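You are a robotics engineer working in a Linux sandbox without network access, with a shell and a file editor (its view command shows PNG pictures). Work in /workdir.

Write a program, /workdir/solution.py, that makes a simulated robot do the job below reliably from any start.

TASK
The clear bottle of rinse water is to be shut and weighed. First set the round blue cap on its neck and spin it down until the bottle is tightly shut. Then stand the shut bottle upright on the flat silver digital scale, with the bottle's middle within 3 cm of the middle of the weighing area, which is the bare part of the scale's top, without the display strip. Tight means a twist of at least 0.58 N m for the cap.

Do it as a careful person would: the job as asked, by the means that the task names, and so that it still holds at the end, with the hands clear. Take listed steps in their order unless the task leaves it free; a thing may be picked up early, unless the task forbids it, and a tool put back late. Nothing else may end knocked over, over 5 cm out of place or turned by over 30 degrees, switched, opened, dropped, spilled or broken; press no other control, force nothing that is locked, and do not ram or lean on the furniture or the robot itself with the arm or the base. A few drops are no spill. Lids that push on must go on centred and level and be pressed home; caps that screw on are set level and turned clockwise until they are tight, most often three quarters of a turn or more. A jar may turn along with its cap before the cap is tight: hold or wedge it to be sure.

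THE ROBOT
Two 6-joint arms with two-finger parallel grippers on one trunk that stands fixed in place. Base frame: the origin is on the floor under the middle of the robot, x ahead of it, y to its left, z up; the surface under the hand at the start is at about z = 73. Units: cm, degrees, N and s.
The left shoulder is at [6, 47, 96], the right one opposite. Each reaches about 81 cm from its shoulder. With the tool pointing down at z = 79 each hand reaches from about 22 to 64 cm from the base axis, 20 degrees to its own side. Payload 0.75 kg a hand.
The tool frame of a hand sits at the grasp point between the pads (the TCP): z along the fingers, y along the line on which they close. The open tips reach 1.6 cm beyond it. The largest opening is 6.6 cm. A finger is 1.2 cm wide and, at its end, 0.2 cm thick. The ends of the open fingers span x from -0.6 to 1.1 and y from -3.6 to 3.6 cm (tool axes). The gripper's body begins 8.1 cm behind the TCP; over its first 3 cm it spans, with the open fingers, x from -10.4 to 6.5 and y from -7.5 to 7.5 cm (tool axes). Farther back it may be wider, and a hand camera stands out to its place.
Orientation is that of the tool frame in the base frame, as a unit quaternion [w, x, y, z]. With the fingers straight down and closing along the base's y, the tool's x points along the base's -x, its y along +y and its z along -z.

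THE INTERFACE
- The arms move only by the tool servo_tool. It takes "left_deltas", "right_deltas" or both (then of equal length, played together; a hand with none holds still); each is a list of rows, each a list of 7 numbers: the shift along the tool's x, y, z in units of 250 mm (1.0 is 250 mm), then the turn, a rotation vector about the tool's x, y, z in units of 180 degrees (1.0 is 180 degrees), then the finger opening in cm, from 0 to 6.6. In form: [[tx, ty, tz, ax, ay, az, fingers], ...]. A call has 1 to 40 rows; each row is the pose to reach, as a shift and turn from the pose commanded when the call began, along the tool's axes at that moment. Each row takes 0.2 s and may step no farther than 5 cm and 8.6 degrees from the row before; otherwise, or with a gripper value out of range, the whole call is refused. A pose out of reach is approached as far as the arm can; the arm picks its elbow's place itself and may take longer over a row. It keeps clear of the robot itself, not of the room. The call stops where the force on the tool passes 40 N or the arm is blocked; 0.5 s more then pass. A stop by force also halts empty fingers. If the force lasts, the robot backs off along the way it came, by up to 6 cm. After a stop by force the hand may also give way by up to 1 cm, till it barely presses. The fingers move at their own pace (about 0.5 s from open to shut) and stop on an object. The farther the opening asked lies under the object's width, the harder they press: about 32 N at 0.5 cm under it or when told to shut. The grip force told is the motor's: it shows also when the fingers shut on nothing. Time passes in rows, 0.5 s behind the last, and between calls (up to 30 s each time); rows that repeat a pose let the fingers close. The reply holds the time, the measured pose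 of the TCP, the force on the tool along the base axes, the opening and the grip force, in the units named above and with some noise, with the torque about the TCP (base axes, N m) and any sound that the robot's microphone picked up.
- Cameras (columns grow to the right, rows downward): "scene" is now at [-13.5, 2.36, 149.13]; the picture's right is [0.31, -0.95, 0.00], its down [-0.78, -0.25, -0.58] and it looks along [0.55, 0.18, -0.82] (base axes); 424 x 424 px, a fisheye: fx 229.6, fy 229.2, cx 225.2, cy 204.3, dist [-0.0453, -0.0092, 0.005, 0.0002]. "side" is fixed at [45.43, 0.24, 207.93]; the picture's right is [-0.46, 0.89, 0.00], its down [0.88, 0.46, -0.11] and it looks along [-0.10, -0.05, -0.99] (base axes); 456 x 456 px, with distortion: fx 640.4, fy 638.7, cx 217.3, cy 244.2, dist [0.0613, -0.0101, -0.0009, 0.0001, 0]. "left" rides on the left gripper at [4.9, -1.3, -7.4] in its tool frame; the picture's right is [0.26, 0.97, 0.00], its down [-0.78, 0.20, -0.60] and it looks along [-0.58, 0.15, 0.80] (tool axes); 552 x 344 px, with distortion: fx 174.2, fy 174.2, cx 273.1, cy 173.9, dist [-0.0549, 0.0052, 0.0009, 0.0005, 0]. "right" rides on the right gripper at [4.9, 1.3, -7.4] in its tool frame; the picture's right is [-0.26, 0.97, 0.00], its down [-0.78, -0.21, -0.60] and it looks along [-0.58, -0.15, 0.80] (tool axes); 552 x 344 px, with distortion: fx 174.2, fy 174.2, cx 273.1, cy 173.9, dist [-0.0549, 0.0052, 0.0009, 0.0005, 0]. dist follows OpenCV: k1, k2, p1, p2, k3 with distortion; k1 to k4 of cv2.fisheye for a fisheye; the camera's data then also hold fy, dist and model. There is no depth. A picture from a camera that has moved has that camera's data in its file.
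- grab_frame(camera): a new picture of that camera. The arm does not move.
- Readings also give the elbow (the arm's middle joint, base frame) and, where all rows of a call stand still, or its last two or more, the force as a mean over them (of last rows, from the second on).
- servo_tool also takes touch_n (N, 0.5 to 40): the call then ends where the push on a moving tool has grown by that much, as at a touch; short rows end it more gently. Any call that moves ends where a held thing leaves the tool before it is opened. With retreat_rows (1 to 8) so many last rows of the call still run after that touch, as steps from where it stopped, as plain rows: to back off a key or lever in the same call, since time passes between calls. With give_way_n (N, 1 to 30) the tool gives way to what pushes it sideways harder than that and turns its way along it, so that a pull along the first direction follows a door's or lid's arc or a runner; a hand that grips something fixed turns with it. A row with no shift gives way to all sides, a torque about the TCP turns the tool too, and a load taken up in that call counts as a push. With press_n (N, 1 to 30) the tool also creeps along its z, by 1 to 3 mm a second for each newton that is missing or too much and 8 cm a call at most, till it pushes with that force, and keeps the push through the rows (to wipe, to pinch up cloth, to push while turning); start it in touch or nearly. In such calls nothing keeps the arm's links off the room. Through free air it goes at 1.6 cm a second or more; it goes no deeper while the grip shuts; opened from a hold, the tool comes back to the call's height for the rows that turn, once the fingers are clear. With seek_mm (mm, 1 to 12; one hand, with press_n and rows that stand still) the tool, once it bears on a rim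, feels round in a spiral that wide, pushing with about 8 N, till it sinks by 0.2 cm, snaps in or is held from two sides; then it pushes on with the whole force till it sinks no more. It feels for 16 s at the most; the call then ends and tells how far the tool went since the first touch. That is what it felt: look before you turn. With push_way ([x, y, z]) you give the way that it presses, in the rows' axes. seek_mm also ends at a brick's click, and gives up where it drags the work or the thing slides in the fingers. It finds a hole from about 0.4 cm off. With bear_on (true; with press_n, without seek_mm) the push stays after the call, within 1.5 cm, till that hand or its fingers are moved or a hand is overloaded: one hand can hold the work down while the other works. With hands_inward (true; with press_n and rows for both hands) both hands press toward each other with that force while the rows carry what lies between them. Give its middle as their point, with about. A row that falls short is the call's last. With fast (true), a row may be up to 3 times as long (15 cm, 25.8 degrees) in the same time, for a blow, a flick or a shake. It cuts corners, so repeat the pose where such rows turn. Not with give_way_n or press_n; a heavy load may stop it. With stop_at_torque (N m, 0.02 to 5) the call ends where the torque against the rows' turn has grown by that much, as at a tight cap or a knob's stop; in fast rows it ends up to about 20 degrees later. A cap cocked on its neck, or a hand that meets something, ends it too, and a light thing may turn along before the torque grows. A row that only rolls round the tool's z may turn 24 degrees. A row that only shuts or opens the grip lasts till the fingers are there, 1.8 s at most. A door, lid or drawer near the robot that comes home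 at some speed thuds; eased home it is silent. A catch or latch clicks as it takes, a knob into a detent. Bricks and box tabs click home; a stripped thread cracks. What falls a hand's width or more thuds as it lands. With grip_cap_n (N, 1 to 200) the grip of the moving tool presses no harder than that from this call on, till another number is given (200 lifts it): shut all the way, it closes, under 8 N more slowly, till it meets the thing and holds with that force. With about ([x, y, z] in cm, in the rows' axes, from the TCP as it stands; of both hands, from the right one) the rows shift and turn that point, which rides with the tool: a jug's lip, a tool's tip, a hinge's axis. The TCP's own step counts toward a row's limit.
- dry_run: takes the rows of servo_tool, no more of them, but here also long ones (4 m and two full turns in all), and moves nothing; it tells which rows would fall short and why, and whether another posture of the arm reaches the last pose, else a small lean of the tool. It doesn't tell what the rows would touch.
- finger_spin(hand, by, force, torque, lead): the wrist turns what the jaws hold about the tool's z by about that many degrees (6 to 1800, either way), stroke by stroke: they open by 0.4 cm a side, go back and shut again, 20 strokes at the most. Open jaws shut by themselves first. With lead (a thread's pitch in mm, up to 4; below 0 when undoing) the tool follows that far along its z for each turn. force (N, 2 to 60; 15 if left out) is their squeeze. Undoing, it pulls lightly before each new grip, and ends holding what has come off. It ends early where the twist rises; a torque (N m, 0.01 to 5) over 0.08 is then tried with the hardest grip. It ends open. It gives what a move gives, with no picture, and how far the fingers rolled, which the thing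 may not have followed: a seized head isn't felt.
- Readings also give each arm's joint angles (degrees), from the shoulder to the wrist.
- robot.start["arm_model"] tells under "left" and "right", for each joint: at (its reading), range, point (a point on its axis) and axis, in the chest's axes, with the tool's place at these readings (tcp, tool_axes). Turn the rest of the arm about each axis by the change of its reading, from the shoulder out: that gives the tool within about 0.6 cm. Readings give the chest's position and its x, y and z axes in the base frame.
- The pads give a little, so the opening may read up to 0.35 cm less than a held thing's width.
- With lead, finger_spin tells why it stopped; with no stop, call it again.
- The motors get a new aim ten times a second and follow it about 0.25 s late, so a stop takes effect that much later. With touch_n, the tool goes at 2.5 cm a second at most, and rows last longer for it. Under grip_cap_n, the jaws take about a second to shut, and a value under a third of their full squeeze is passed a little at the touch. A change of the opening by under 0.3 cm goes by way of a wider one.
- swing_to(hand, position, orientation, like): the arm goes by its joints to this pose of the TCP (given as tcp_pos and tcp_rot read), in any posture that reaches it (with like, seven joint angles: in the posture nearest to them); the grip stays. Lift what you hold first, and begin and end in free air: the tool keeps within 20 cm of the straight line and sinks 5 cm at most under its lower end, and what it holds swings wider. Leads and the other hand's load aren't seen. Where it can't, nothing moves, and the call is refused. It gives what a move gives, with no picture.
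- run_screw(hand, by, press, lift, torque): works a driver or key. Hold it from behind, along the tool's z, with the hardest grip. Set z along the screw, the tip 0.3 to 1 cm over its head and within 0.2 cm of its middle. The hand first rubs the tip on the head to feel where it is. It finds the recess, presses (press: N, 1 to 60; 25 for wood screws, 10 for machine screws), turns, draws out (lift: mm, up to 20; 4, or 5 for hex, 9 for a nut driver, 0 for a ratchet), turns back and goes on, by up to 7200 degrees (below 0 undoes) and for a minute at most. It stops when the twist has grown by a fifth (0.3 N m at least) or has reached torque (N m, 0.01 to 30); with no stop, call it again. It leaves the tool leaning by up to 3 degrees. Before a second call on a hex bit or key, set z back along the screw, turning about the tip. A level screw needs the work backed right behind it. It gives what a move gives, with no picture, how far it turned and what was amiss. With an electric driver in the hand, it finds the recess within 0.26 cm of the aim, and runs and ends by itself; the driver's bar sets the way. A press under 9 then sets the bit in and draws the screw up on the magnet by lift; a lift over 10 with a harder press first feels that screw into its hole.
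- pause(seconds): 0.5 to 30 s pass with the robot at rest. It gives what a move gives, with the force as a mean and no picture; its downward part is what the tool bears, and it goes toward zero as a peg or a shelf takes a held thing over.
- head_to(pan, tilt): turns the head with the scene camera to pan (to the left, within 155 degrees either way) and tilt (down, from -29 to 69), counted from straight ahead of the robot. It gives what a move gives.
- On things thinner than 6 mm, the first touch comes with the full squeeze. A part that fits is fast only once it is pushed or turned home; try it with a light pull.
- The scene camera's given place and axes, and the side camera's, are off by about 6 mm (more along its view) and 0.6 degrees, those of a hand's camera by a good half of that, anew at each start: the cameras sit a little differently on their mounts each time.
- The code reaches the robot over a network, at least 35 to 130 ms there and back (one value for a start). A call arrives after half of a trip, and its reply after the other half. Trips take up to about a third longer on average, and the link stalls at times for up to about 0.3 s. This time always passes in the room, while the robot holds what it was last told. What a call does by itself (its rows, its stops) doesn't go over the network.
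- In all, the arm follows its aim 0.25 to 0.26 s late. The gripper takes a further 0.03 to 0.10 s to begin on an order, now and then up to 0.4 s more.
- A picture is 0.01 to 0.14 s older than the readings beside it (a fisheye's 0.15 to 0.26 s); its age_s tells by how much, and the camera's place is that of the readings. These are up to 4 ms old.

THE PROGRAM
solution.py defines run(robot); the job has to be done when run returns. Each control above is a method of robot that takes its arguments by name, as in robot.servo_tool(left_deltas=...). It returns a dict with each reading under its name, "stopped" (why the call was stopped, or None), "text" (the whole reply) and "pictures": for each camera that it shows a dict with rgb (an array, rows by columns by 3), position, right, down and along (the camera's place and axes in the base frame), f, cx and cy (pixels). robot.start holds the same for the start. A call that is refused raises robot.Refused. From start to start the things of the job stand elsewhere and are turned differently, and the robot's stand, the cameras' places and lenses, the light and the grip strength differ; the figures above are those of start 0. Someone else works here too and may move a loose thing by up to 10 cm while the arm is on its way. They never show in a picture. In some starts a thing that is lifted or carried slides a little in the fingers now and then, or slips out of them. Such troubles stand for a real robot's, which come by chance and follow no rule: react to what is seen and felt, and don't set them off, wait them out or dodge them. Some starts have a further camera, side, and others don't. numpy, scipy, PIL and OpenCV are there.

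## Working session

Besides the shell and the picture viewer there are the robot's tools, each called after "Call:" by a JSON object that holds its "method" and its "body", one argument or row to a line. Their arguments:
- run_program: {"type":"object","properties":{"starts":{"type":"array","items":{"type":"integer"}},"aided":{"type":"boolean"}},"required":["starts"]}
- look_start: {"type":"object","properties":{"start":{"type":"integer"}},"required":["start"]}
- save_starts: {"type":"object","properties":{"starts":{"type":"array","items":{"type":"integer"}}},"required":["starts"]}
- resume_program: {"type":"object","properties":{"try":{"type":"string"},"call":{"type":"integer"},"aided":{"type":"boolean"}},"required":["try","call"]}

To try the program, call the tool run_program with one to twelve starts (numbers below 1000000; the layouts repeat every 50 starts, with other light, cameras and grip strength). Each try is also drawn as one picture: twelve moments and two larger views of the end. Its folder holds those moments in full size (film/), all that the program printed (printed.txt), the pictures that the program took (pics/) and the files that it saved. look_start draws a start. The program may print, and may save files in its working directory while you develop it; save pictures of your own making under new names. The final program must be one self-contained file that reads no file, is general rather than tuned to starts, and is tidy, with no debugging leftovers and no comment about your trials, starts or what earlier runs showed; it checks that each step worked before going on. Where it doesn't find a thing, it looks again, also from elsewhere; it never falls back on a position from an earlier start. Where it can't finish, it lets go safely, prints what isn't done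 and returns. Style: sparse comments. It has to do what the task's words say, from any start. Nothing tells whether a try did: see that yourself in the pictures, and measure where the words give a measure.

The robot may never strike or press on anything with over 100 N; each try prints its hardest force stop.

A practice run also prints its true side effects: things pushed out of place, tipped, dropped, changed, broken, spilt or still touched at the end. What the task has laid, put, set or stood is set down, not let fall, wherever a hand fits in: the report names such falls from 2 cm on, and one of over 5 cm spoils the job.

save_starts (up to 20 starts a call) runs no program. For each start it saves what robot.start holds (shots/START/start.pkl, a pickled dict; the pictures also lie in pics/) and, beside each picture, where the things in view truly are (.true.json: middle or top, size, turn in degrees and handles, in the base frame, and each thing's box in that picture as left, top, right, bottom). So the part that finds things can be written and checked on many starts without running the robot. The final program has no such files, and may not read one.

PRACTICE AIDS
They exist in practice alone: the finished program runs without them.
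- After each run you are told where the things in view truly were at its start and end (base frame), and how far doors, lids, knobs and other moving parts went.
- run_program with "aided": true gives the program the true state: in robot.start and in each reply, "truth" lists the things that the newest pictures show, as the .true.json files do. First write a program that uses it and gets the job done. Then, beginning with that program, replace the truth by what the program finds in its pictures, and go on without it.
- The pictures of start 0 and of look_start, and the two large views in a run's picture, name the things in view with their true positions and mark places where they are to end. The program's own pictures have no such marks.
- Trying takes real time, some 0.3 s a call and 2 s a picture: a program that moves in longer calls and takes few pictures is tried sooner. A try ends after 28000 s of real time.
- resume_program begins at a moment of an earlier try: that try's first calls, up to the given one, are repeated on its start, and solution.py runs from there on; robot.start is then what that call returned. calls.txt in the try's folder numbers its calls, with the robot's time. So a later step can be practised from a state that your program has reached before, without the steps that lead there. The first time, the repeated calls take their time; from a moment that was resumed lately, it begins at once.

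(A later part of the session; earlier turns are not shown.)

```bash
cd /workdir && ls && cat build.sh && wc -l src/*.py && cat src/a_view.py src/b_find.py
```

```text
__pycache__
build.sh
dev
ed.py
lg.sh
mont.py
pics
rep.py
runs
shots
solution.py
src
src_013
src_020
start0
summ.py
#!/bin/bash
# build.sh final | build.sh [extra.py]
cd /workdir
if [ "$1" = final ]; then cat src/*.py | grep -v '# DEV' > solution.py; else cat src/*.py dev/hooks.py $@ > solution.py; fi
python3 -m py_compile solution.py
  143 src/a_view.py
  224 src/b_find.py
  338 src/c_arm.py
  455 src/d_task.py
 1160 total
"""Screws the blue cap onto the rinse bottle, then stands the bottle on the scale."""
from collections import namedtuple
from contextlib import suppress

import cv2
import numpy as np
from scipy.ndimage import binary_dilation, binary_opening, gaussian_filter, map_coordinates
from scipy.optimize import least_squares
from scipy.spatial.transform import Rotation

BENCH = 73.0
CAP_RADIUS, CAP_HEIGHT = 2.28, 2.6
BOTTLE_RADIUS, BOTTLE_HEIGHT, RIM_RADIUS = 3.5, 13.6, 1.7
SCALE_HALF, SCALE_HEIGHT, PAN_OFFSET = np.array([11.0, 8.5]), 1.8, 1.8
RIM = BENCH + BOTTLE_HEIGHT
OPEN = 6.6
# Any nearer, a level hand would meet the robot's own platform.
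NEAREST_HOLD = 32.5
HEAD_PANS = (0, -30, 30)
# Twists as the wrist reads them: its friction adds to what the cap gets.
TWIST_AIMED, TWIST_NEEDED = 0.92, 0.78
PAD = np.array([0.3, 0.0, 0.6])
BOTTLE_WEIGHT = 3.5
JOINT_STIFFNESS = 2.4
JOINT_LAG = np.array([[-0.14, -2.15, -0.85, -0.2, -0.25, -0.2], [0.14, -0.1, 0.2, 0.2, 0.25, 0.2]])
UP = np.array([0.0, 0.0, 1.0])
# The inner and the outer straight edge of a finger, in tool axes, y counted from its pad.
FINGER_EDGES = np.array([[[-0.12, 0.0, 1.0], [-1.76, 0.45, -3.5]], [[1.02, 0.5, 1.0], [1.68, 1.61, -2.0]]])


class Failed(Exception):
    pass


def unit(v):
    v = np.asarray(v, float)
    return v / (np.linalg.norm(v, axis=-1, keepdims=True) + 1e-12)


def turn(rotvec):
    return Rotation.from_rotvec(rotvec, degrees=True).as_matrix()


def rotvec(matrix):
    return Rotation.from_matrix(matrix).as_rotvec(degrees=True)


def angle_about(axis, a, b):
    return np.degrees(np.arctan2(axis @ np.cross(a, b), a @ b - (a @ axis) * (b @ axis)))


def at_height(point, z):
    return np.array([point[0], point[1], z], float)


def gap(a, b):
    return float(np.hypot(a[0] - b[0], a[1] - b[1]))


def circle(count):
    angle = np.arange(count) * 2 * np.pi / count
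    return np.column_stack([np.cos(angle), np.sin(angle), np.zeros(count)])


def sample(image, uv, order=1):
    return map_coordinates(image, [uv[..., 1], uv[..., 0]], order=order, mode="nearest")


class View:
    """A picture with its lens and the best known pose of its camera."""

    def __init__(self, picture):
        self.rgb = np.asarray(picture["rgb"], np.float32)
        self.grey = self.rgb.mean(2)
        self.pos = np.array(picture["position"], float)
        axes = np.column_stack([picture[k] for k in ("right", "down", "along")])
        self.rot = Rotation.from_matrix(axes).as_matrix()
        self.focal = np.array([picture["f"], picture.get("fy", picture["f"])], float)
        self.centre = np.array([picture["cx"], picture["cy"]], float)
        self.fisheye = picture.get("model") == "fisheye"
        self.dist = np.array(picture.get("dist", np.zeros(5)), float)
        self.free = np.zeros(self.grey.shape, np.uint8)
        self.free[2:-2, 2:-2] = 1

    def pixels(self, q):
        k = self.dist
        if self.fisheye:
            r = np.hypot(q[..., 0], q[..., 1]) + 1e-9
            t = np.arctan2(r, q[..., 2])
            s = t * np.polyval([*k[3::-1], 1], t * t) / r
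            x, y = q[..., 0] * s, q[..., 1] * s
        else:
            z = np.maximum(q[..., 2], np.hypot(q[..., 0], q[..., 1]) / 4 + 1e-9)
            a, b = q[..., 0] / z, q[..., 1] / z
            r2 = a * a + b * b
            s = 1 + r2 * (k[0] + r2 * (k[1] + r2 * k[4]))
            x = a * s + 2 * k[2] * a * b + k[3] * (r2 + 2 * a * a)
            y = b * s + k[2] * (r2 + 2 * b * b) + 2 * k[3] * a * b
        return np.stack([x, y], -1) * self.focal + self.centre

    def local(self, points):
        return (np.asarray(points, float) - self.pos) @ self.rot

    def project(self, points):
        return self.pixels(self.local(points))

    def rays(self, uv):
        q = ((np.asarray(uv, float) - self.centre) / self.focal).reshape(-1, 1, 2)
        undo = cv2.fisheye.undistortPoints if self.fisheye else cv2.undistortPoints
        q = undo(q, np.eye(3), self.dist).reshape(-1, 2)
        return unit(np.column_stack([q, np.ones(len(q))]))

    def on_level(self, uv, z):
        way = self.rays(uv) @ self.rot.T
        return self.pos + way * (z - self.pos[2]) / np.minimum(way[:, 2:], -1e-3)

    def shows(self, uv):
        return sample(self.free, uv, 0) > 0


class Patch:
    """A level square of spots as a view shows it, with a margin for looking beside each spot."""

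    def __init__(self, view, centre, half, margin, step):
        self.view, self.step = view, step
        self.pad, self.size = int(margin / step) + 1, 2 * int(half / step) + 1
        axis = (np.arange(self.size + 2 * self.pad) - self.size // 2 - self.pad) * step
        grid = centre + np.stack(np.meshgrid(axis, axis, [0], indexing="ij"), -1)[:, :, 0]
        self.uv = view.project(grid)
        self.shown = view.shows(self.uv)
        self.spots = self.beside(grid, np.zeros(2))

    def flatten(self, image):
        return sample(image, self.uv)

    def beside(self, flat, offset):
        i, j = np.round(offset[:2] / self.step).astype(int) + self.pad
        return flat[i:i + self.size, j:j + self.size]

    def peak(self, score):
        return self.spots.reshape(-1, 3)[score.argmax()]


def blue_maps(view):
    """How blue each pixel is, whatever the light's cast, and where: first for any blue, then for the cap's hue."""
    lit = view.rgb[(view.grey > 50) & (view.grey < 220)]
    cast = np.median(lit / lit.mean(1, keepdims=True), axis=0)
    colours = np.minimum(view.rgb / cast, 245 / cast.max())
    r, g, b = np.moveaxis(gaussian_filter(colours, (0.8, 0.8, 0)), 2, 0)
    blue, mask = colours @ [-0.5, -0.5, 1], b - (r + g) / 2 > np.maximum(14, 0.27 * b)
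    greener = binary_dilation(binary_opening(mask & (g - r > 0.32 * (b - r))))
    return (blue, mask), (blue * ~greener, binary_opening(mask & ~greener))


def cap_outline(view, centre, rot):
    """Points of the cap's silhouette, in its own axes, with their pixels and outward normals."""
    ring = circle(72) * CAP_RADIUS
    points = np.vstack([ring + UP * CAP_HEIGHT / 2, ring - UP * CAP_HEIGHT / 2])
    uv = view.project(centre + points @ rot.T)
    hull = cv2.convexHull(uv.astype(np.float32), returnPoints=False)[:, 0]
    along = unit(np.roll(uv[hull], -1, 0) - np.roll(uv[hull], 1, 0))
    normal = along[:, ::-1] * [1, -1]
    normal *= np.sign(np.sum(normal * (uv[hull] - uv.mean(0))))
    return points[hull], uv[hull], normal


def cap_crease(view, centre, rot):
    """Points where a held cap's top meets its wall, with the pixels they show at and the way across."""
    ring = circle(120)
    points = ring[ring[:, 0] > 0.8] * CAP_RADIUS - UP * CAP_HEIGHT / 2
    uv = view.project(centre + points @ rot.T)
    wall = view.project(centre + (points + UP * CAP_HEIGHT) @ rot.T) - uv
    steps = np.arange(-10, min(10, np.linalg.norm(wall, axis=1).mean() - 5), 0.1)
    shade = sample(view.rgb[..., 2], uv[:, None] + steps[:, None] * unit(wall)[:, None]).mean(0)
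    return points, uv + steps[gaussian_filter(shade, 8, order=1).argmin()] * unit(wall), unit(wall)


def fit_outline(view, blue, centre, rot=np.eye(3), held=False):
    """Fits the cap's outline; gives its middle, a held cap's tilt between the pads and the share that agrees."""
    fit, share = np.array([*centre, 0.0]), 0.0

    def axes(x):
        return rot @ turn([0, x[3] * held, 0])

    for part in (0.45, 0.3, 0.15, 0.06, 0.05, 0.05):
        points, uv, normal = cap_outline(view, fit[:3], axes(fit))
        size = np.linalg.norm(uv - uv.mean(0), axis=1).mean()
        steps = np.linspace(-1, 1, 41) * max(part * size, 2.5)
        line = uv[:, None] + steps[:, None] * normal[:, None]
        inner, outer = (sample(blue, line + side * normal[:, None]) for side in (-1.5, 1.5))
        drop = np.maximum(inner - outer - 0.5 * np.maximum(outer, 0), 0)
        near = np.abs(steps - steps[drop.argmax(1)][:, None]) < 2.5
        weight = np.maximum(inner - outer, 0) ** 2 * near + 1e-9
        edge = uv + normal * ((weight * steps).sum(1) / weight.sum(1))[:, None]
        good = drop.max(1) > 8
        if good.sum() < 20:
            return fit[:3], 0.0, 0.0
        parts = [(points[good], edge[good], normal[good])]
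        if held and part < 0.2:
            parts.append(cap_crease(view, fit[:3], axes(fit)))
        points, edge, normal = map(np.vstack, zip(*parts))

        def miss(x):
            off = np.sum((view.project(x[:3] + points @ axes(x).T) - edge) * normal, 1)
            return np.append(off, x[3] * part ** 2 * 10)

        fit = least_squares(miss, fit, loss="cauchy", f_scale=max(0.4, part * size / 6), x_scale=[1, 1, 1, 30]).x
        share = np.sum(np.abs(miss(fit)[:good.sum()]) < 0.7 + 0.02 * size) / len(good)
    return fit[:3], fit[3], share


def fit_cap(view, guesses, **pose):
    fits = [fit_outline(view, blue, guess, **pose) for blue, _ in blue_maps(view) for guess in guesses]
    return max(fits, key=lambda fit: fit[2])


def find_cap(view, near, within):
    """The cap's middle, at about the height of the given place, or None."""
    best, best_share = None, 0.6
    for blue, mask in blue_maps(view):
        _, _, stats, middles = cv2.connectedComponentsWithStats(mask.astype(np.uint8))
        for area, uv in zip(stats[1:, cv2.CC_STAT_AREA], middles[1:]):
            guess = view.on_level(uv, near[2])[0]
            if area < 30 or gap(guess, near) > within:
                continue
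            outline = cap_outline(view, guess, np.eye(3))[1]
            if not 0.45 < area / max(cv2.contourArea(outline.astype(np.float32)), 1) < 1.9:
                continue
            centre, _, share = fit_outline(view, blue, guess)
            ratio = np.linalg.norm(centre - view.pos) / np.linalg.norm(guess - view.pos)
            if share > best_share and 0.8 < ratio < 1.25:
                best, best_share = centre, share
    return best


def ring_scores(patch):
    """How much each spot looks like the middle of the rim's dark ring."""
    flat = np.log(patch.flatten(patch.view.grey) + 15)
    score = 0
    for way in circle(40):
        inner, ring, outer = (patch.beside(flat, way * (RIM_RADIUS + d)) for d in (-0.32, 0, 0.32))
        depth = np.clip(np.minimum(inner, outer) - ring, 0, 0.5)
        score += np.sqrt(depth * 2) * patch.beside(patch.shown, way * RIM_RADIUS) / 40
    return score


def fit_rim(view, centre):
    """Fits the rim's ring; gives its middle and the share of it that agrees."""
    ways = circle(72)
    share = 0.0
    for reach in (0.3, 0.2, 0.15):
        steps = np.linspace(-reach, reach, 25)
        inner, ring, outer = (
            sample(view.grey, view.project(centre + ways[:, None] * (RIM_RADIUS + steps + d)[:, None]))
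            for d in (-0.25, 0, 0.25))
        depth = np.maximum(np.minimum(inner, outer) - ring, 0)
        weight = depth ** 2 + 1e-9
        seen = view.project(centre + ways * (RIM_RADIUS + (weight * steps).sum(1) / weight.sum(1))[:, None])
        uv = view.project(centre + ways * RIM_RADIUS)
        normal = unit(np.roll(uv, -1, 0) - np.roll(uv, 1, 0))[:, ::-1] * [1, -1]
        good = (depth.max(1) > 5) & view.shows(seen)
        if good.sum() < 20:
            return centre, 0.0

        def miss(c):
            return np.sum((view.project(c + ways * RIM_RADIUS) - seen) * normal, 1)[good]

        centre = least_squares(miss, centre, loss="cauchy", f_scale=0.3).x
        share = np.sum(np.abs(miss(centre)) < 0.6) / len(ways)
    return centre, share


def find_rim(view, near, within, least=0.3):
    """The middle of the open bottle's rim, or None."""
    best, best_score = None, least
    drop = view.pos[2] - BENCH - BOTTLE_HEIGHT
    for z in view.pos[2] - drop * np.linspace(0.88, 1.12, 7):
        patch = Patch(view, at_height(near, z), within, RIM_RADIUS + 0.5, 0.1)
        score = ring_scores(patch)
        if score.max() > best_score:
            best, best_score = patch.peak(score), score.max()
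    if best is None:
        return None
    centre, share = fit_rim(view, best)
    view.dbg = (best_score, share)  # DEV
    return centre if share > 0.45 else None


def bottle_guesses(view, count=4):
    """Likely places of the bottle in a far view: a shape of its size, paler than the bench around it."""
    spots = np.stack(np.meshgrid(np.arange(20, 65, 0.5), np.arange(-45, 35, 0.5), [BENCH], indexing="ij"), -1)[:, :, 0]
    away = unit((spots - view.pos) * [1, 1, 0])
    across = np.cross(UP, away)
    pale = np.log(gaussian_filter(view.rgb.min(2), 0.7) + 10)

    def paleness(side, ahead, z):
        return sample(pale, view.project(spots + across * side + away * ahead + UP * z))

    def contrast(places):
        return np.mean([np.clip(paleness(2.6 * s, 2.6 * a, z) - paleness(4.4 * s, 4.4 * a, z), -0.1, 0.3)
                        for s, a, z in places], 0)

    borders = [contrast([(side, 0, z) for z in (0, 2, 4, 6, 8, 9.5)]) for side in (-1, 1)]
    borders.append(contrast([(np.sin(t), -np.cos(t), 0) for t in np.linspace(-0.9, 0.9, 5)]))
    score = np.min(borders, 0) + np.mean(borders, 0)
    guesses = []
    while len(guesses) < count and score.max() > 0.1:
        guesses.append(spots.reshape(-1, 3)[score.argmax()] + UP * BOTTLE_HEIGHT)
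        score[np.linalg.norm((spots - guesses[-1])[..., :2], axis=2) < 7] = 0
    return guesses


def bench_edge(view):
    """How far ahead the bench begins: the farthest line that runs across the whole view."""
    ahead = np.arange(14, 46, 0.25)
    grid = np.stack(np.meshgrid(ahead, np.arange(-30, 40, 0.5), [BENCH], indexing="ij"), -1)[:, :, 0]
    flat = np.log(sample(view.grey, view.project(grid)) + 10)
    strength = np.median(np.abs(gaussian_filter(flat, (1, 4), order=(1, 0))), 1)
    return ahead[strength >= 0.4 * strength.max()][-1]


class Scale:
    """Where the scale stands; its own x runs from the display strip to the far edge."""

    def __init__(self, centre, yaw):
        self.centre, self.rot = centre, turn(UP * yaw)
        self.pan = centre + self.rot[:, 0] * PAN_OFFSET

    def distance(self, points):
        beyond = np.abs((points - self.centre) @ self.rot)[..., :2] - SCALE_HALF
        return np.linalg.norm(np.maximum(beyond, 0), axis=-1)


def find_scale(view, near, within):
    """The scale by its outline, its plain top, its green display and its dark button, or None."""
    patch = Patch(view, at_height(near, BENCH + SCALE_HEIGHT), within, 15, 0.4)
    r, g, b = (np.log(gaussian_filter(patch.flatten(view.rgb[..., c]), 0.8) + 10) for c in range(3))
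    usual, brightest = np.log(np.percentile(view.rgb[..., 1], (50, 99.7)) + 10)
    green, glare, slope = g - (r + b) / 2, g > brightest - 0.04, np.array(np.gradient(g))
    haze = gaussian_filter(slope, (0, 3, 3))
    plain = np.clip((g - usual) / 0.2 + 0.5, 0, 1) * np.clip(2 - np.hypot(*slope) / 0.025, 0, 1)
    best, best_score = None, 0.62
    for yaw in range(-180, 180, 4):
        rot = turn(UP * yaw)[:2, :2]

        def mean_at(image, xs, ys):
            return sum(patch.beside(image, rot @ (x, y)) for x in xs for y in ys) / (len(xs) * len(ys))

        sharp = np.abs(np.tensordot(rot.T, slope, 1)) - np.abs(np.tensordot(rot.T, haze, 1))
        ends, sides = np.clip(sharp / 0.03, 0.3 * glare, 1) * patch.shown
        outline = (mean_at(ends, SCALE_HALF[0] * np.array([-1, 1]), range(-6, 7, 2))
                   + mean_at(sides, range(-9, 10, 2), SCALE_HALF[1] * np.array([-1, 1]))) / 2
        top = mean_at(plain, (-5.5, -2, 1.5, 5, 8.5), (-6.5, -3, 0, 3, 6.5))
        display = (mean_at(green, [-8.6], range(-2, 3))
                   - np.maximum(mean_at(green, [-6], range(-2, 3)), mean_at(green, [-8.6], (5, 6))))
        button = (np.min([mean_at(g, [x], [y]) for x, y in ((-6.6, -5.5), (-8.6, -3.8), (-8.6, -7.2))], 0)
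                  - mean_at(g, [-8.6], (-5.9, -5.1)))
        strip = (np.clip(display / 0.06, 0, 1) + np.clip(button / 0.3, 0, 1)) * mean_at(patch.shown, [-8.6], [-3])
        score = (0.7 * outline + 0.2 * strip) * np.minimum(top / 0.75, 1)
        if score.max() > best_score:
            close = np.linalg.norm(patch.spots - patch.peak(score), axis=2) < 2
            weight = np.maximum(score - score.max() + 0.03, 0) * close
            best, best_score = Scale(np.tensordot(weight, patch.spots) / weight.sum(), yaw), score.max()
    view.dbg = best_score  # DEV
    return best
```

```bash
cd /workdir && cat src/c_arm.py
```

```text
def room_rotation(view, doubt):
    """The camera's orientation from the room's straight edges, and its weight per degree."""
    big = cv2.resize(view.grey.astype(np.uint8), None, fx=2, fy=2, interpolation=cv2.INTER_CUBIC)
    found = cv2.createLineSegmentDetector(cv2.LSD_REFINE_STD, 0.6).detect(big)[0]
    ends = np.zeros((0, 2, 2)) if found is None else (found.reshape(-1, 2, 2) - 0.5) / 2
    length = np.linalg.norm(ends[:, 0] - ends[:, 1], axis=1)
    keep = (length > 10) & view.shows(ends.mean(1))
    if keep.sum() < 15:
        return view.rot, np.zeros((3, 3))
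    a, b = view.rays(ends[keep, 0]), view.rays(ends[keep, 1])
    normals, middles, noise = unit(np.cross(a, b)), unit(a + b), np.hypot(1.2 / length[keep] ** 1.25, 0.004)
    rot, every = view.rot, np.arange(len(a))
    for slack in np.minimum(doubt, (6, 6, 6, 4, 4, 3, 2, 2, 1.5, 1, 1, 0.5, 0.5, 0, 0, 0)):
        normal = normals @ rot.T
        lever = np.sqrt(np.maximum(1 - (middles @ rot.T) ** 2, 0.02))
        axis = np.abs(normal / lever).argmin(1)
        miss = (normal / lever)[every, axis]
        spread = np.hypot(noise, np.radians(slack) / 2)
        weight = (1 / spread / (1 + (miss / spread / 2) ** 2)) ** 2
        slope = np.radians(np.cross(normal, np.eye(3)[axis]) / lever[every, axis][:, None])
        info = slope.T @ (slope * weight[:, None]) + np.eye(3) * 0.003
        rot = turn(-np.linalg.solve(info, slope.T @ (weight * miss))) @ rot
    return rot, np.linalg.cholesky(np.linalg.inv(np.linalg.inv(info) + np.eye(3) * 0.01)).T


def finger_edges(side, opening):
    return (FINGER_EDGES + [0, opening / 2, 0]) * [1, side, 1]


def dark_edge(view, ends, inside, reach=22):
    """The ends of the straight border of a dark shape nearest the given pixel line, or None."""
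    normal = unit(ends[1] - ends[0])[::-1] * [1, -1]
    normal *= -np.sign(normal @ (inside - ends[0]))
    along, across = np.linspace(0, 1, 50), np.arange(-reach, reach + 0.1, 0.5)
    uv = ends[0] + along[:, None, None] * (ends[1] - ends[0]) + across[:, None] * normal
    grey = {d: sample(view.grey, uv + d * normal) for d in (-3, -1, -0.5, 0.5, 1, 3)}
    rise = np.clip((grey[1] - grey[-1]) / (grey[3] + grey[-3] + 80), 0, 0.3) * (grey[-3] < 75)
    first, last = np.indices((len(across), len(across)))
    score = sum(row[np.round(first + (last - first) * t).astype(int)] for row, t in zip(rise, along))
    if score.max() / len(along) < 0.05:
        return None
    peaks = (score == cv2.dilate(score, np.ones((17, 17), np.uint8))) & (score > 0.75 * score.max())
    outermost = np.argmax(peaks * (1 + first + last))
    offset = np.linspace(across[first.flat[outermost]], across[last.flat[outermost]], len(along))
    for _ in range(3):
        weight = np.maximum(grey[0.5] - grey[-0.5], 0) ** 2 * (np.abs(across - offset[:, None]) < 2) + 1e-9
        seen = (weight * across).sum(1) / weight.sum(1)
        trust = np.minimum(np.sqrt(weight.max(1)), 20) / (1 + ((seen - offset) / 0.4) ** 2)
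        offset = np.polyval(np.polyfit(along, seen, 1, w=trust), along)
    return ends + offset[[0, -1], None] * normal


def tool_axes(heading, pitch):
    """Fingers pointing along a heading, so many degrees below level, and closing sideways."""
    h, p = np.radians([heading, pitch])
    z = np.array([np.cos(h) * np.cos(p), np.sin(h) * np.cos(p), -np.sin(p)])
    y = np.array([-np.sin(h), np.cos(h), 0.0])
    return np.column_stack([np.cross(y, z), y, z])


class Arm:
    """One arm, moved in true coordinates: its pictures calibrate its joints and its camera's mount."""

    def __init__(self, link, name):
        self.link, self.name = link, name
        model = link.state["arm_model"][name]
        chest, axes = np.array(link.state["chest position"]), np.array(link.state["chest axes"])
        self.real = np.linalg.norm(model["axis"], axis=1) > 0.5
        self.axes = unit(np.array(model["axis"])[self.real] @ axes)
        self.points = np.array(model["point"])[self.real] @ axes + chest
        self.home = np.array(model["at"])[self.real]
        self.home_pos = np.array(model["tcp"]) @ axes + chest
        self.home_rot = Rotation.from_matrix((np.array(model["tool_axes"]) @ axes).T).as_matrix()
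        self.shoulder = self.points[1]
        self.grip, self.took_at = OPEN, None
        self.aim = self.read_pose()
        self.offsets, self.mount = np.zeros(6), np.zeros(6)
        self.edges, self.shots, self.marks, self.current = [], [], [], {}

    def reading(self, key):
        return np.array(self.link.state[f"{self.name}_{key}"], float)

    @property
    def joints(self):
        return self.reading("joint angles")[self.real]

    @property
    def opening(self):
        return float(self.reading("opening"))

    def read_pose(self):
        return self.reading("tcp_pos"), Rotation.from_quat(np.roll(self.reading("tcp_rot"), -1)).as_matrix()

    def forward(self, joints):
        """The tool's place and axes, and each joint's axis and point."""
        rot, shift, axes, points = np.eye(3), np.zeros(3), [], []
        for step, axis, point in zip(turn(self.axes * (joints - self.home)[:, None]), self.axes, self.points):
            axes.append(rot @ axis)
            points.append(rot @ point + shift)
            shift, rot = shift + rot @ (point - step @ point), rot @ step
        return rot @ self.home_pos + shift, rot @ self.home_rot, np.array(axes), np.array(points)

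    def corrected(self, joints, pos, rot, offsets):
        read_pos, read_rot = self.forward(joints)[:2]
        true_pos, true_rot = self.forward(joints + offsets)[:2]
        return pos + true_pos - read_pos, true_rot @ read_rot.T @ rot

    def pose(self):
        return self.corrected(self.joints, *self.read_pose(), self.offsets)

    def solve(self, pos, rot):
        """True joint angles for a pose, with the elbow up and the forearm not rolled over."""
        upper, fore = np.linalg.norm(self.points[[2, 4]] - self.points[[1, 2]], axis=1)
        wrist = self.wrist(pos, rot)
        span = min(np.linalg.norm(wrist - self.shoulder), upper + fore - 0.2)
        wrist = self.shoulder + unit(wrist - self.shoulder) * span
        joints = self.home * [1, 1, 1, 0, 0, 0]
        for _ in range(15):
            _, _, axes, points = self.forward(joints)
            slope = np.radians(np.cross(axes[:3], points[4] - points[:3])).T
            joints[:3] += np.clip(np.linalg.solve(slope, wrist - points[4]), -12, 12)
        sideways, ahead = rot[:, 2] @ axes[4], rot[:, 2] @ np.cross(axes[4], axes[3])
        joints[3] = np.degrees(np.arctan(sideways * ahead / (ahead ** 2 + 0.005)))
        for joint, column in ((4, 2), (5, 1)):
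            _, now, axes, _ = self.forward(joints)
            joints[joint] = angle_about(axes[joint], now[:, column], rot[:, column])
        return joints

    def wrist(self, pos, rot):
        return pos - rot[:, 2] * np.linalg.norm(self.home_pos - self.points[4])

    def slack(self, pos, rot):
        """How much farther the arm could stretch at a pose."""
        length = np.linalg.norm(self.points[[2, 4]] - self.points[[1, 2]], axis=1).sum()
        return length - np.linalg.norm(self.wrist(pos, rot) - self.shoulder)

    def bearing(self, point):
        return float(np.degrees(np.arctan2(point[1] - self.shoulder[1], point[0] - self.shoulder[0])))

    def steepest(self, point, back=0.0, pitch=70):
        """The hand pointing at a point from the shoulder's side, as steeply as the reach allows."""
        for pitch in range(pitch, 15, -5):
            rot = tool_axes(self.bearing(point), pitch)
            if self.slack(point - rot[:, 2] * back, rot) > (6 if pitch > 40 else 2):
                return rot
        raise Failed(f"the {self.name} arm can't reach that far")

    def carrying_pitch(self, way):
        """The pitch that keeps both the elbow and the wrist well bent all along a way."""
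        def margin(pitch):
            poses = [(point, tool_axes(self.bearing(point), pitch)) for point in way]
            slacks = [self.slack(*pose) for pose in poses]
            bends = [self.solve(*pose)[4] for pose in poses]
            return min(min(slacks) / 9, (42 - max(slacks)) / 3, max(min(bends), -max(bends)) / 16, 1)

        log("margins", np.array([margin(p) for p in range(70, -1, -5)]))  # DEV
        return max(range(70, -1, -5), key=margin)

    def strain(self, joints, force):
        """How far the soft joints fall behind their aim under a force on the tool."""
        pos, _, axes, points = self.forward(joints)
        return np.sum(axes * np.cross(force, pos - points), 1) / 100 / JOINT_STIFFNESS

    def servo(self, rows, **options):
        rows = np.array(rows, float)
        reply = self.link.call("servo_tool", **{f"{self.name}_deltas": rows.tolist()}, **options)
        pos, rot = self.aim
        self.aim = pos + rot @ rows[-1, :3] * 25, rot @ turn(rows[-1, 3:6] * 180)
        if reply["stopped"]:
            for arm in self.link.arms.values():
                arm.aim = arm.read_pose()
        elif "press_n" in options:
            self.aim = self.read_pose()
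        return reply["stopped"]

    def swing(self, pos, rot):
        """Goes by the joints, where the straight way leads through a pose that the arm can't take."""
        like = np.zeros(len(self.real))
        like[self.real] = self.solve(pos, rot)
        reply = self.link.call("swing_to", hand=self.name, position=pos.tolist(), like=like.tolist(),
                               orientation=np.roll(Rotation.from_matrix(rot).as_quat(), 1).tolist())
        self.aim = self.read_pose() if reply["stopped"] else (pos, rot)
        return reply["stopped"]

    def steer(self, pos, rot, step=3.0, swing=8.0, rest=0, **options):
        """Leads the commanded pose to a new one, on an arc about the shoulder."""
        start, axes = self.aim[0] - self.shoulder, self.aim[1]
        sweep = self.bearing(pos) - self.bearing(self.aim[0])
        back = turn(-UP * sweep)
        way, spin = back @ (pos - self.shoulder) - start, rotvec(back @ rot @ axes.T)
        length = np.hypot(np.linalg.norm(way), np.radians(sweep) * max(gap(pos, self.shoulder), gap(start, UP)))
        count = int(np.clip(np.ceil(max(length / step, np.linalg.norm(spin + UP * sweep) / swing)), 1, 38 - rest))
        pace = np.convolve(np.ones(count), np.ones(min(count, 3)))
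        rows = []
        for t in np.cumsum(pace) / pace.sum():
            swung = turn(UP * sweep * t)
            shift, twist = (swung @ (start + way * t) - start) @ axes, rotvec(axes.T @ swung @ turn(spin * t) @ axes)
            rows.append([*(shift / 25), *(twist / 180), self.grip])
        return self.servo(rows + rows[-1:] * rest, **options)

    def falls_short(self, pos, rot):
        now_pos, now_rot = self.pose()
        return np.linalg.norm(now_pos - pos) > 1.5 or np.linalg.norm(rotvec(now_rot @ rot.T)) > 4

    def move(self, pos, rot, tries=1, within=0.15, load=0.0, step=3.0, rest=0):
        """Goes to a true pose, aiming beyond it by what the joints' friction will hold back."""
        goal_pos, goal_rot = self.corrected(self.solve(pos, rot), pos, rot, -self.offsets)
        goal = self.solve(goal_pos, goal_rot)
        band = JOINT_LAG + self.strain(goal, -UP * load)
        done = stops = 0
        while done < tries:
            now_pos, now_rot = self.read_pose()
            way, spin = goal_pos - now_pos, rotvec(goal_rot @ now_rot.T)
            if done and np.linalg.norm(way) < within and np.linalg.norm(spin) < 1:
                break
            now = self.solve(now_pos, now_rot)
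            behind = self.solve(*self.aim) - now  # DEV
            lag = np.clip(self.solve(*self.aim) - now, *band)
            if np.abs(behind - lag).max() > 1: log("excess", behind - lag)  # DEV
            self.aim = self.corrected(now, now_pos, now_rot, lag)
            last = min(1, 4 / (np.linalg.norm(way) + 1e-9))
            travel = goal - self.solve(goal_pos - way * last, turn(-spin * last) @ goal_rot)
            lag = np.clip(lag + 4 * travel, *band)
            stopped = self.steer(*self.corrected(goal, goal_pos, goal_rot, lag), step / 2 ** stops, rest=rest)
            if not stopped and "out of reach" in self.link.state["text"] and self.falls_short(pos, rot):
                stopped = self.swing(*self.aim)
            # Near full stretch, friction alone can read as a force over the limit; a slower pace lessens it.
            done, stops = done + (not stopped), stops + bool(stopped)
            if stopped and ("force" not in stopped or stops > 2):
                raise Failed(f"the {self.name} arm {stopped}")
        log("move", self.name, pos, "err", self.pose()[0] - pos, rotvec(self.pose()[1] @ rot.T), "slack", self.slack(pos, rot))  # DEV

    def ease(self, lean=0.0, roll=0.0, **options):
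        """Takes the strain off the joints, but for a lean downward from the shoulder, and rolls the tool."""
        pos, rot = self.read_pose()
        lag = JOINT_LAG.mean(0) + [0, lean, 0, 0, 0, 0]
        return self.steer(*self.corrected(self.joints, pos, rot @ turn(UP * roll), lag), **options)

    def fingers(self, opening):
        self.grip = opening
        self.servo([[0] * 6 + [opening]])

    def holds(self, width):
        return self.grip == 0 and abs(self.opening - width) < 0.35

    def camera(self, shot, offsets, mount):
        pos, rot = self.corrected(*shot["read"], offsets)
        return pos + rot @ (shot["place"] + mount[:3]), rot @ turn(mount[3:]) @ shot["axes"]

    def look(self):
        """A picture from the hand, placed by the calibration, which it also improves."""
        view = View(self.link.call("grab_frame", camera=self.name)["pictures"][self.name])
        pos, rot = self.read_pose()
        shot = {"read": (self.joints, pos, rot), "place": (view.pos - pos) @ rot, "axes": rot.T @ view.rot,
                "sightings": []}
        view.pos, view.rot = shot["place"] + self.mount[:3], turn(self.mount[3:]) @ shot["axes"]
        for side in (-1, 1):
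            self.trace_finger(view, shot, finger_edges(side, self.opening))
        view.pos, view.rot = self.camera(shot, self.offsets, self.mount)
        shot["room"] = room_rotation(view, 6 if len(self.shots) < 3 else 1.5)
        self.shots.append(shot)
        self.calibrate(view)
        return view

    def trace_finger(self, view, shot, edges):
        """Masks a finger out of a view placed in tool axes, and notes where its edges show."""
        uv = view.project(edges)
        if self.opening > OPEN - 0.1 and len(self.edges) < 12:
            for edge, (near, far) in zip(edges, uv):
                ends = dark_edge(view, np.array([near + 0.05 * (far - near), far]), uv.mean((0, 1)))
                if ends is not None:
                    self.edges.append((edge, view.rays(ends) @ shot["axes"].T))
        way = unit(uv[:, 1] - uv[:, 0])
        wedge = np.vstack([uv[:, 0] - 9 * way, (uv[:, 0] + 900 * way)[::-1]]).astype(np.int32)
        cv2.fillPoly(view.free, [wedge], 0)
        cv2.polylines(view.free, [wedge], True, 0, 7 if self.shots else 25)

    def note(self, view, name, point, z):
        """Adds a thing at a known height, seen in the newest view; gives its place."""
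        if name not in self.current or gap(self.marks[self.current[name]], point) > 1.0:
            self.current[name] = len(self.marks)
            self.marks.append(at_height(point, z))
        seen = view.local(point)
        self.shots[-1]["sightings"].append((self.current[name], seen))
        self.calibrate(view)
        place = view.on_level(view.pixels(seen), z)[0]
        log("note", self.name, name, "raw", point, "now", view.pos + view.rot @ seen, place, truth(name), self.offsets, self.mount)  # DEV
        return place

    def calibrate(self, view):
        def misses(x):
            offsets, mount, marks = x[:6], x[6:12], x[12:].reshape(-1, 2)
            out = [offsets / [1.5, 1.5, 1.5, 4, 3, 4], mount / [0.4, 0.3, 0.5, 0.25, 0.25, 0.25],
                   (self.forward(self.home + offsets)[0] - self.home_pos) / 0.5]
            twist = turn(mount[3:])
            for edge, rays in self.edges:
                out.append(rays @ twist.T @ unit(np.cross(*(edge - self.shots[0]["place"] - mount[:3]))) / 0.003)
            for shot in self.shots[-16:]:
                pos, rot = self.camera(shot, offsets, mount)
                out.append(shot["room"][1] @ rotvec(rot @ shot["room"][0].T))
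                for mark, seen in shot["sightings"]:
                    expected = (at_height(marks[mark], self.marks[mark][2]) - pos) @ rot
                    far = np.linalg.norm(expected)
                    out.append((unit(expected) - unit(seen)) * far / (0.03 + 0.003 * far))
                    out.append([(far - np.linalg.norm(seen)) / (0.04 + 0.0006 * far ** 2)])
            return np.concatenate(out)

        x = np.concatenate([self.offsets, self.mount, *(mark[:2] for mark in self.marks)])
        for _ in range(2):
            miss = misses(x)
            slope = np.column_stack([(misses(x + d) - miss) / 1e-3 for d in np.eye(len(x)) * 1e-3])
            step = np.zeros(len(x))
            for scale in (50, 10, 5, 3, 3, 3):
                weight = 1 / np.hypot(1, (miss + slope @ step) / scale)
                step = -np.linalg.lstsq(slope * weight[:, None], miss * weight, rcond=None)[0]
            x = x + step
        self.offsets, self.mount = x[:6], x[6:12]
        self.marks = [at_height(xy, mark[2]) for xy, mark in zip(x[12:].reshape(-1, 2), self.marks)]
        view.pos, view.rot = self.camera(self.shots[-1], self.offsets, self.mount)


class Link:
    """The robot and its newest readings."""

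    def __init__(self, robot):
        self.robot, self.state = robot, dict(robot.start)
        self.arms = {name: Arm(self, name) for name in ("left", "right")}

    def call(self, control, **arguments):
        try:
            reply = getattr(self.robot, control)(**arguments)
        except self.robot.Refused as refusal:
            raise Failed(f"{control} was refused: {refusal}") from refusal
        self.state.update(reply)
        record(control, arguments, reply, self)  # DEV
        return reply
```

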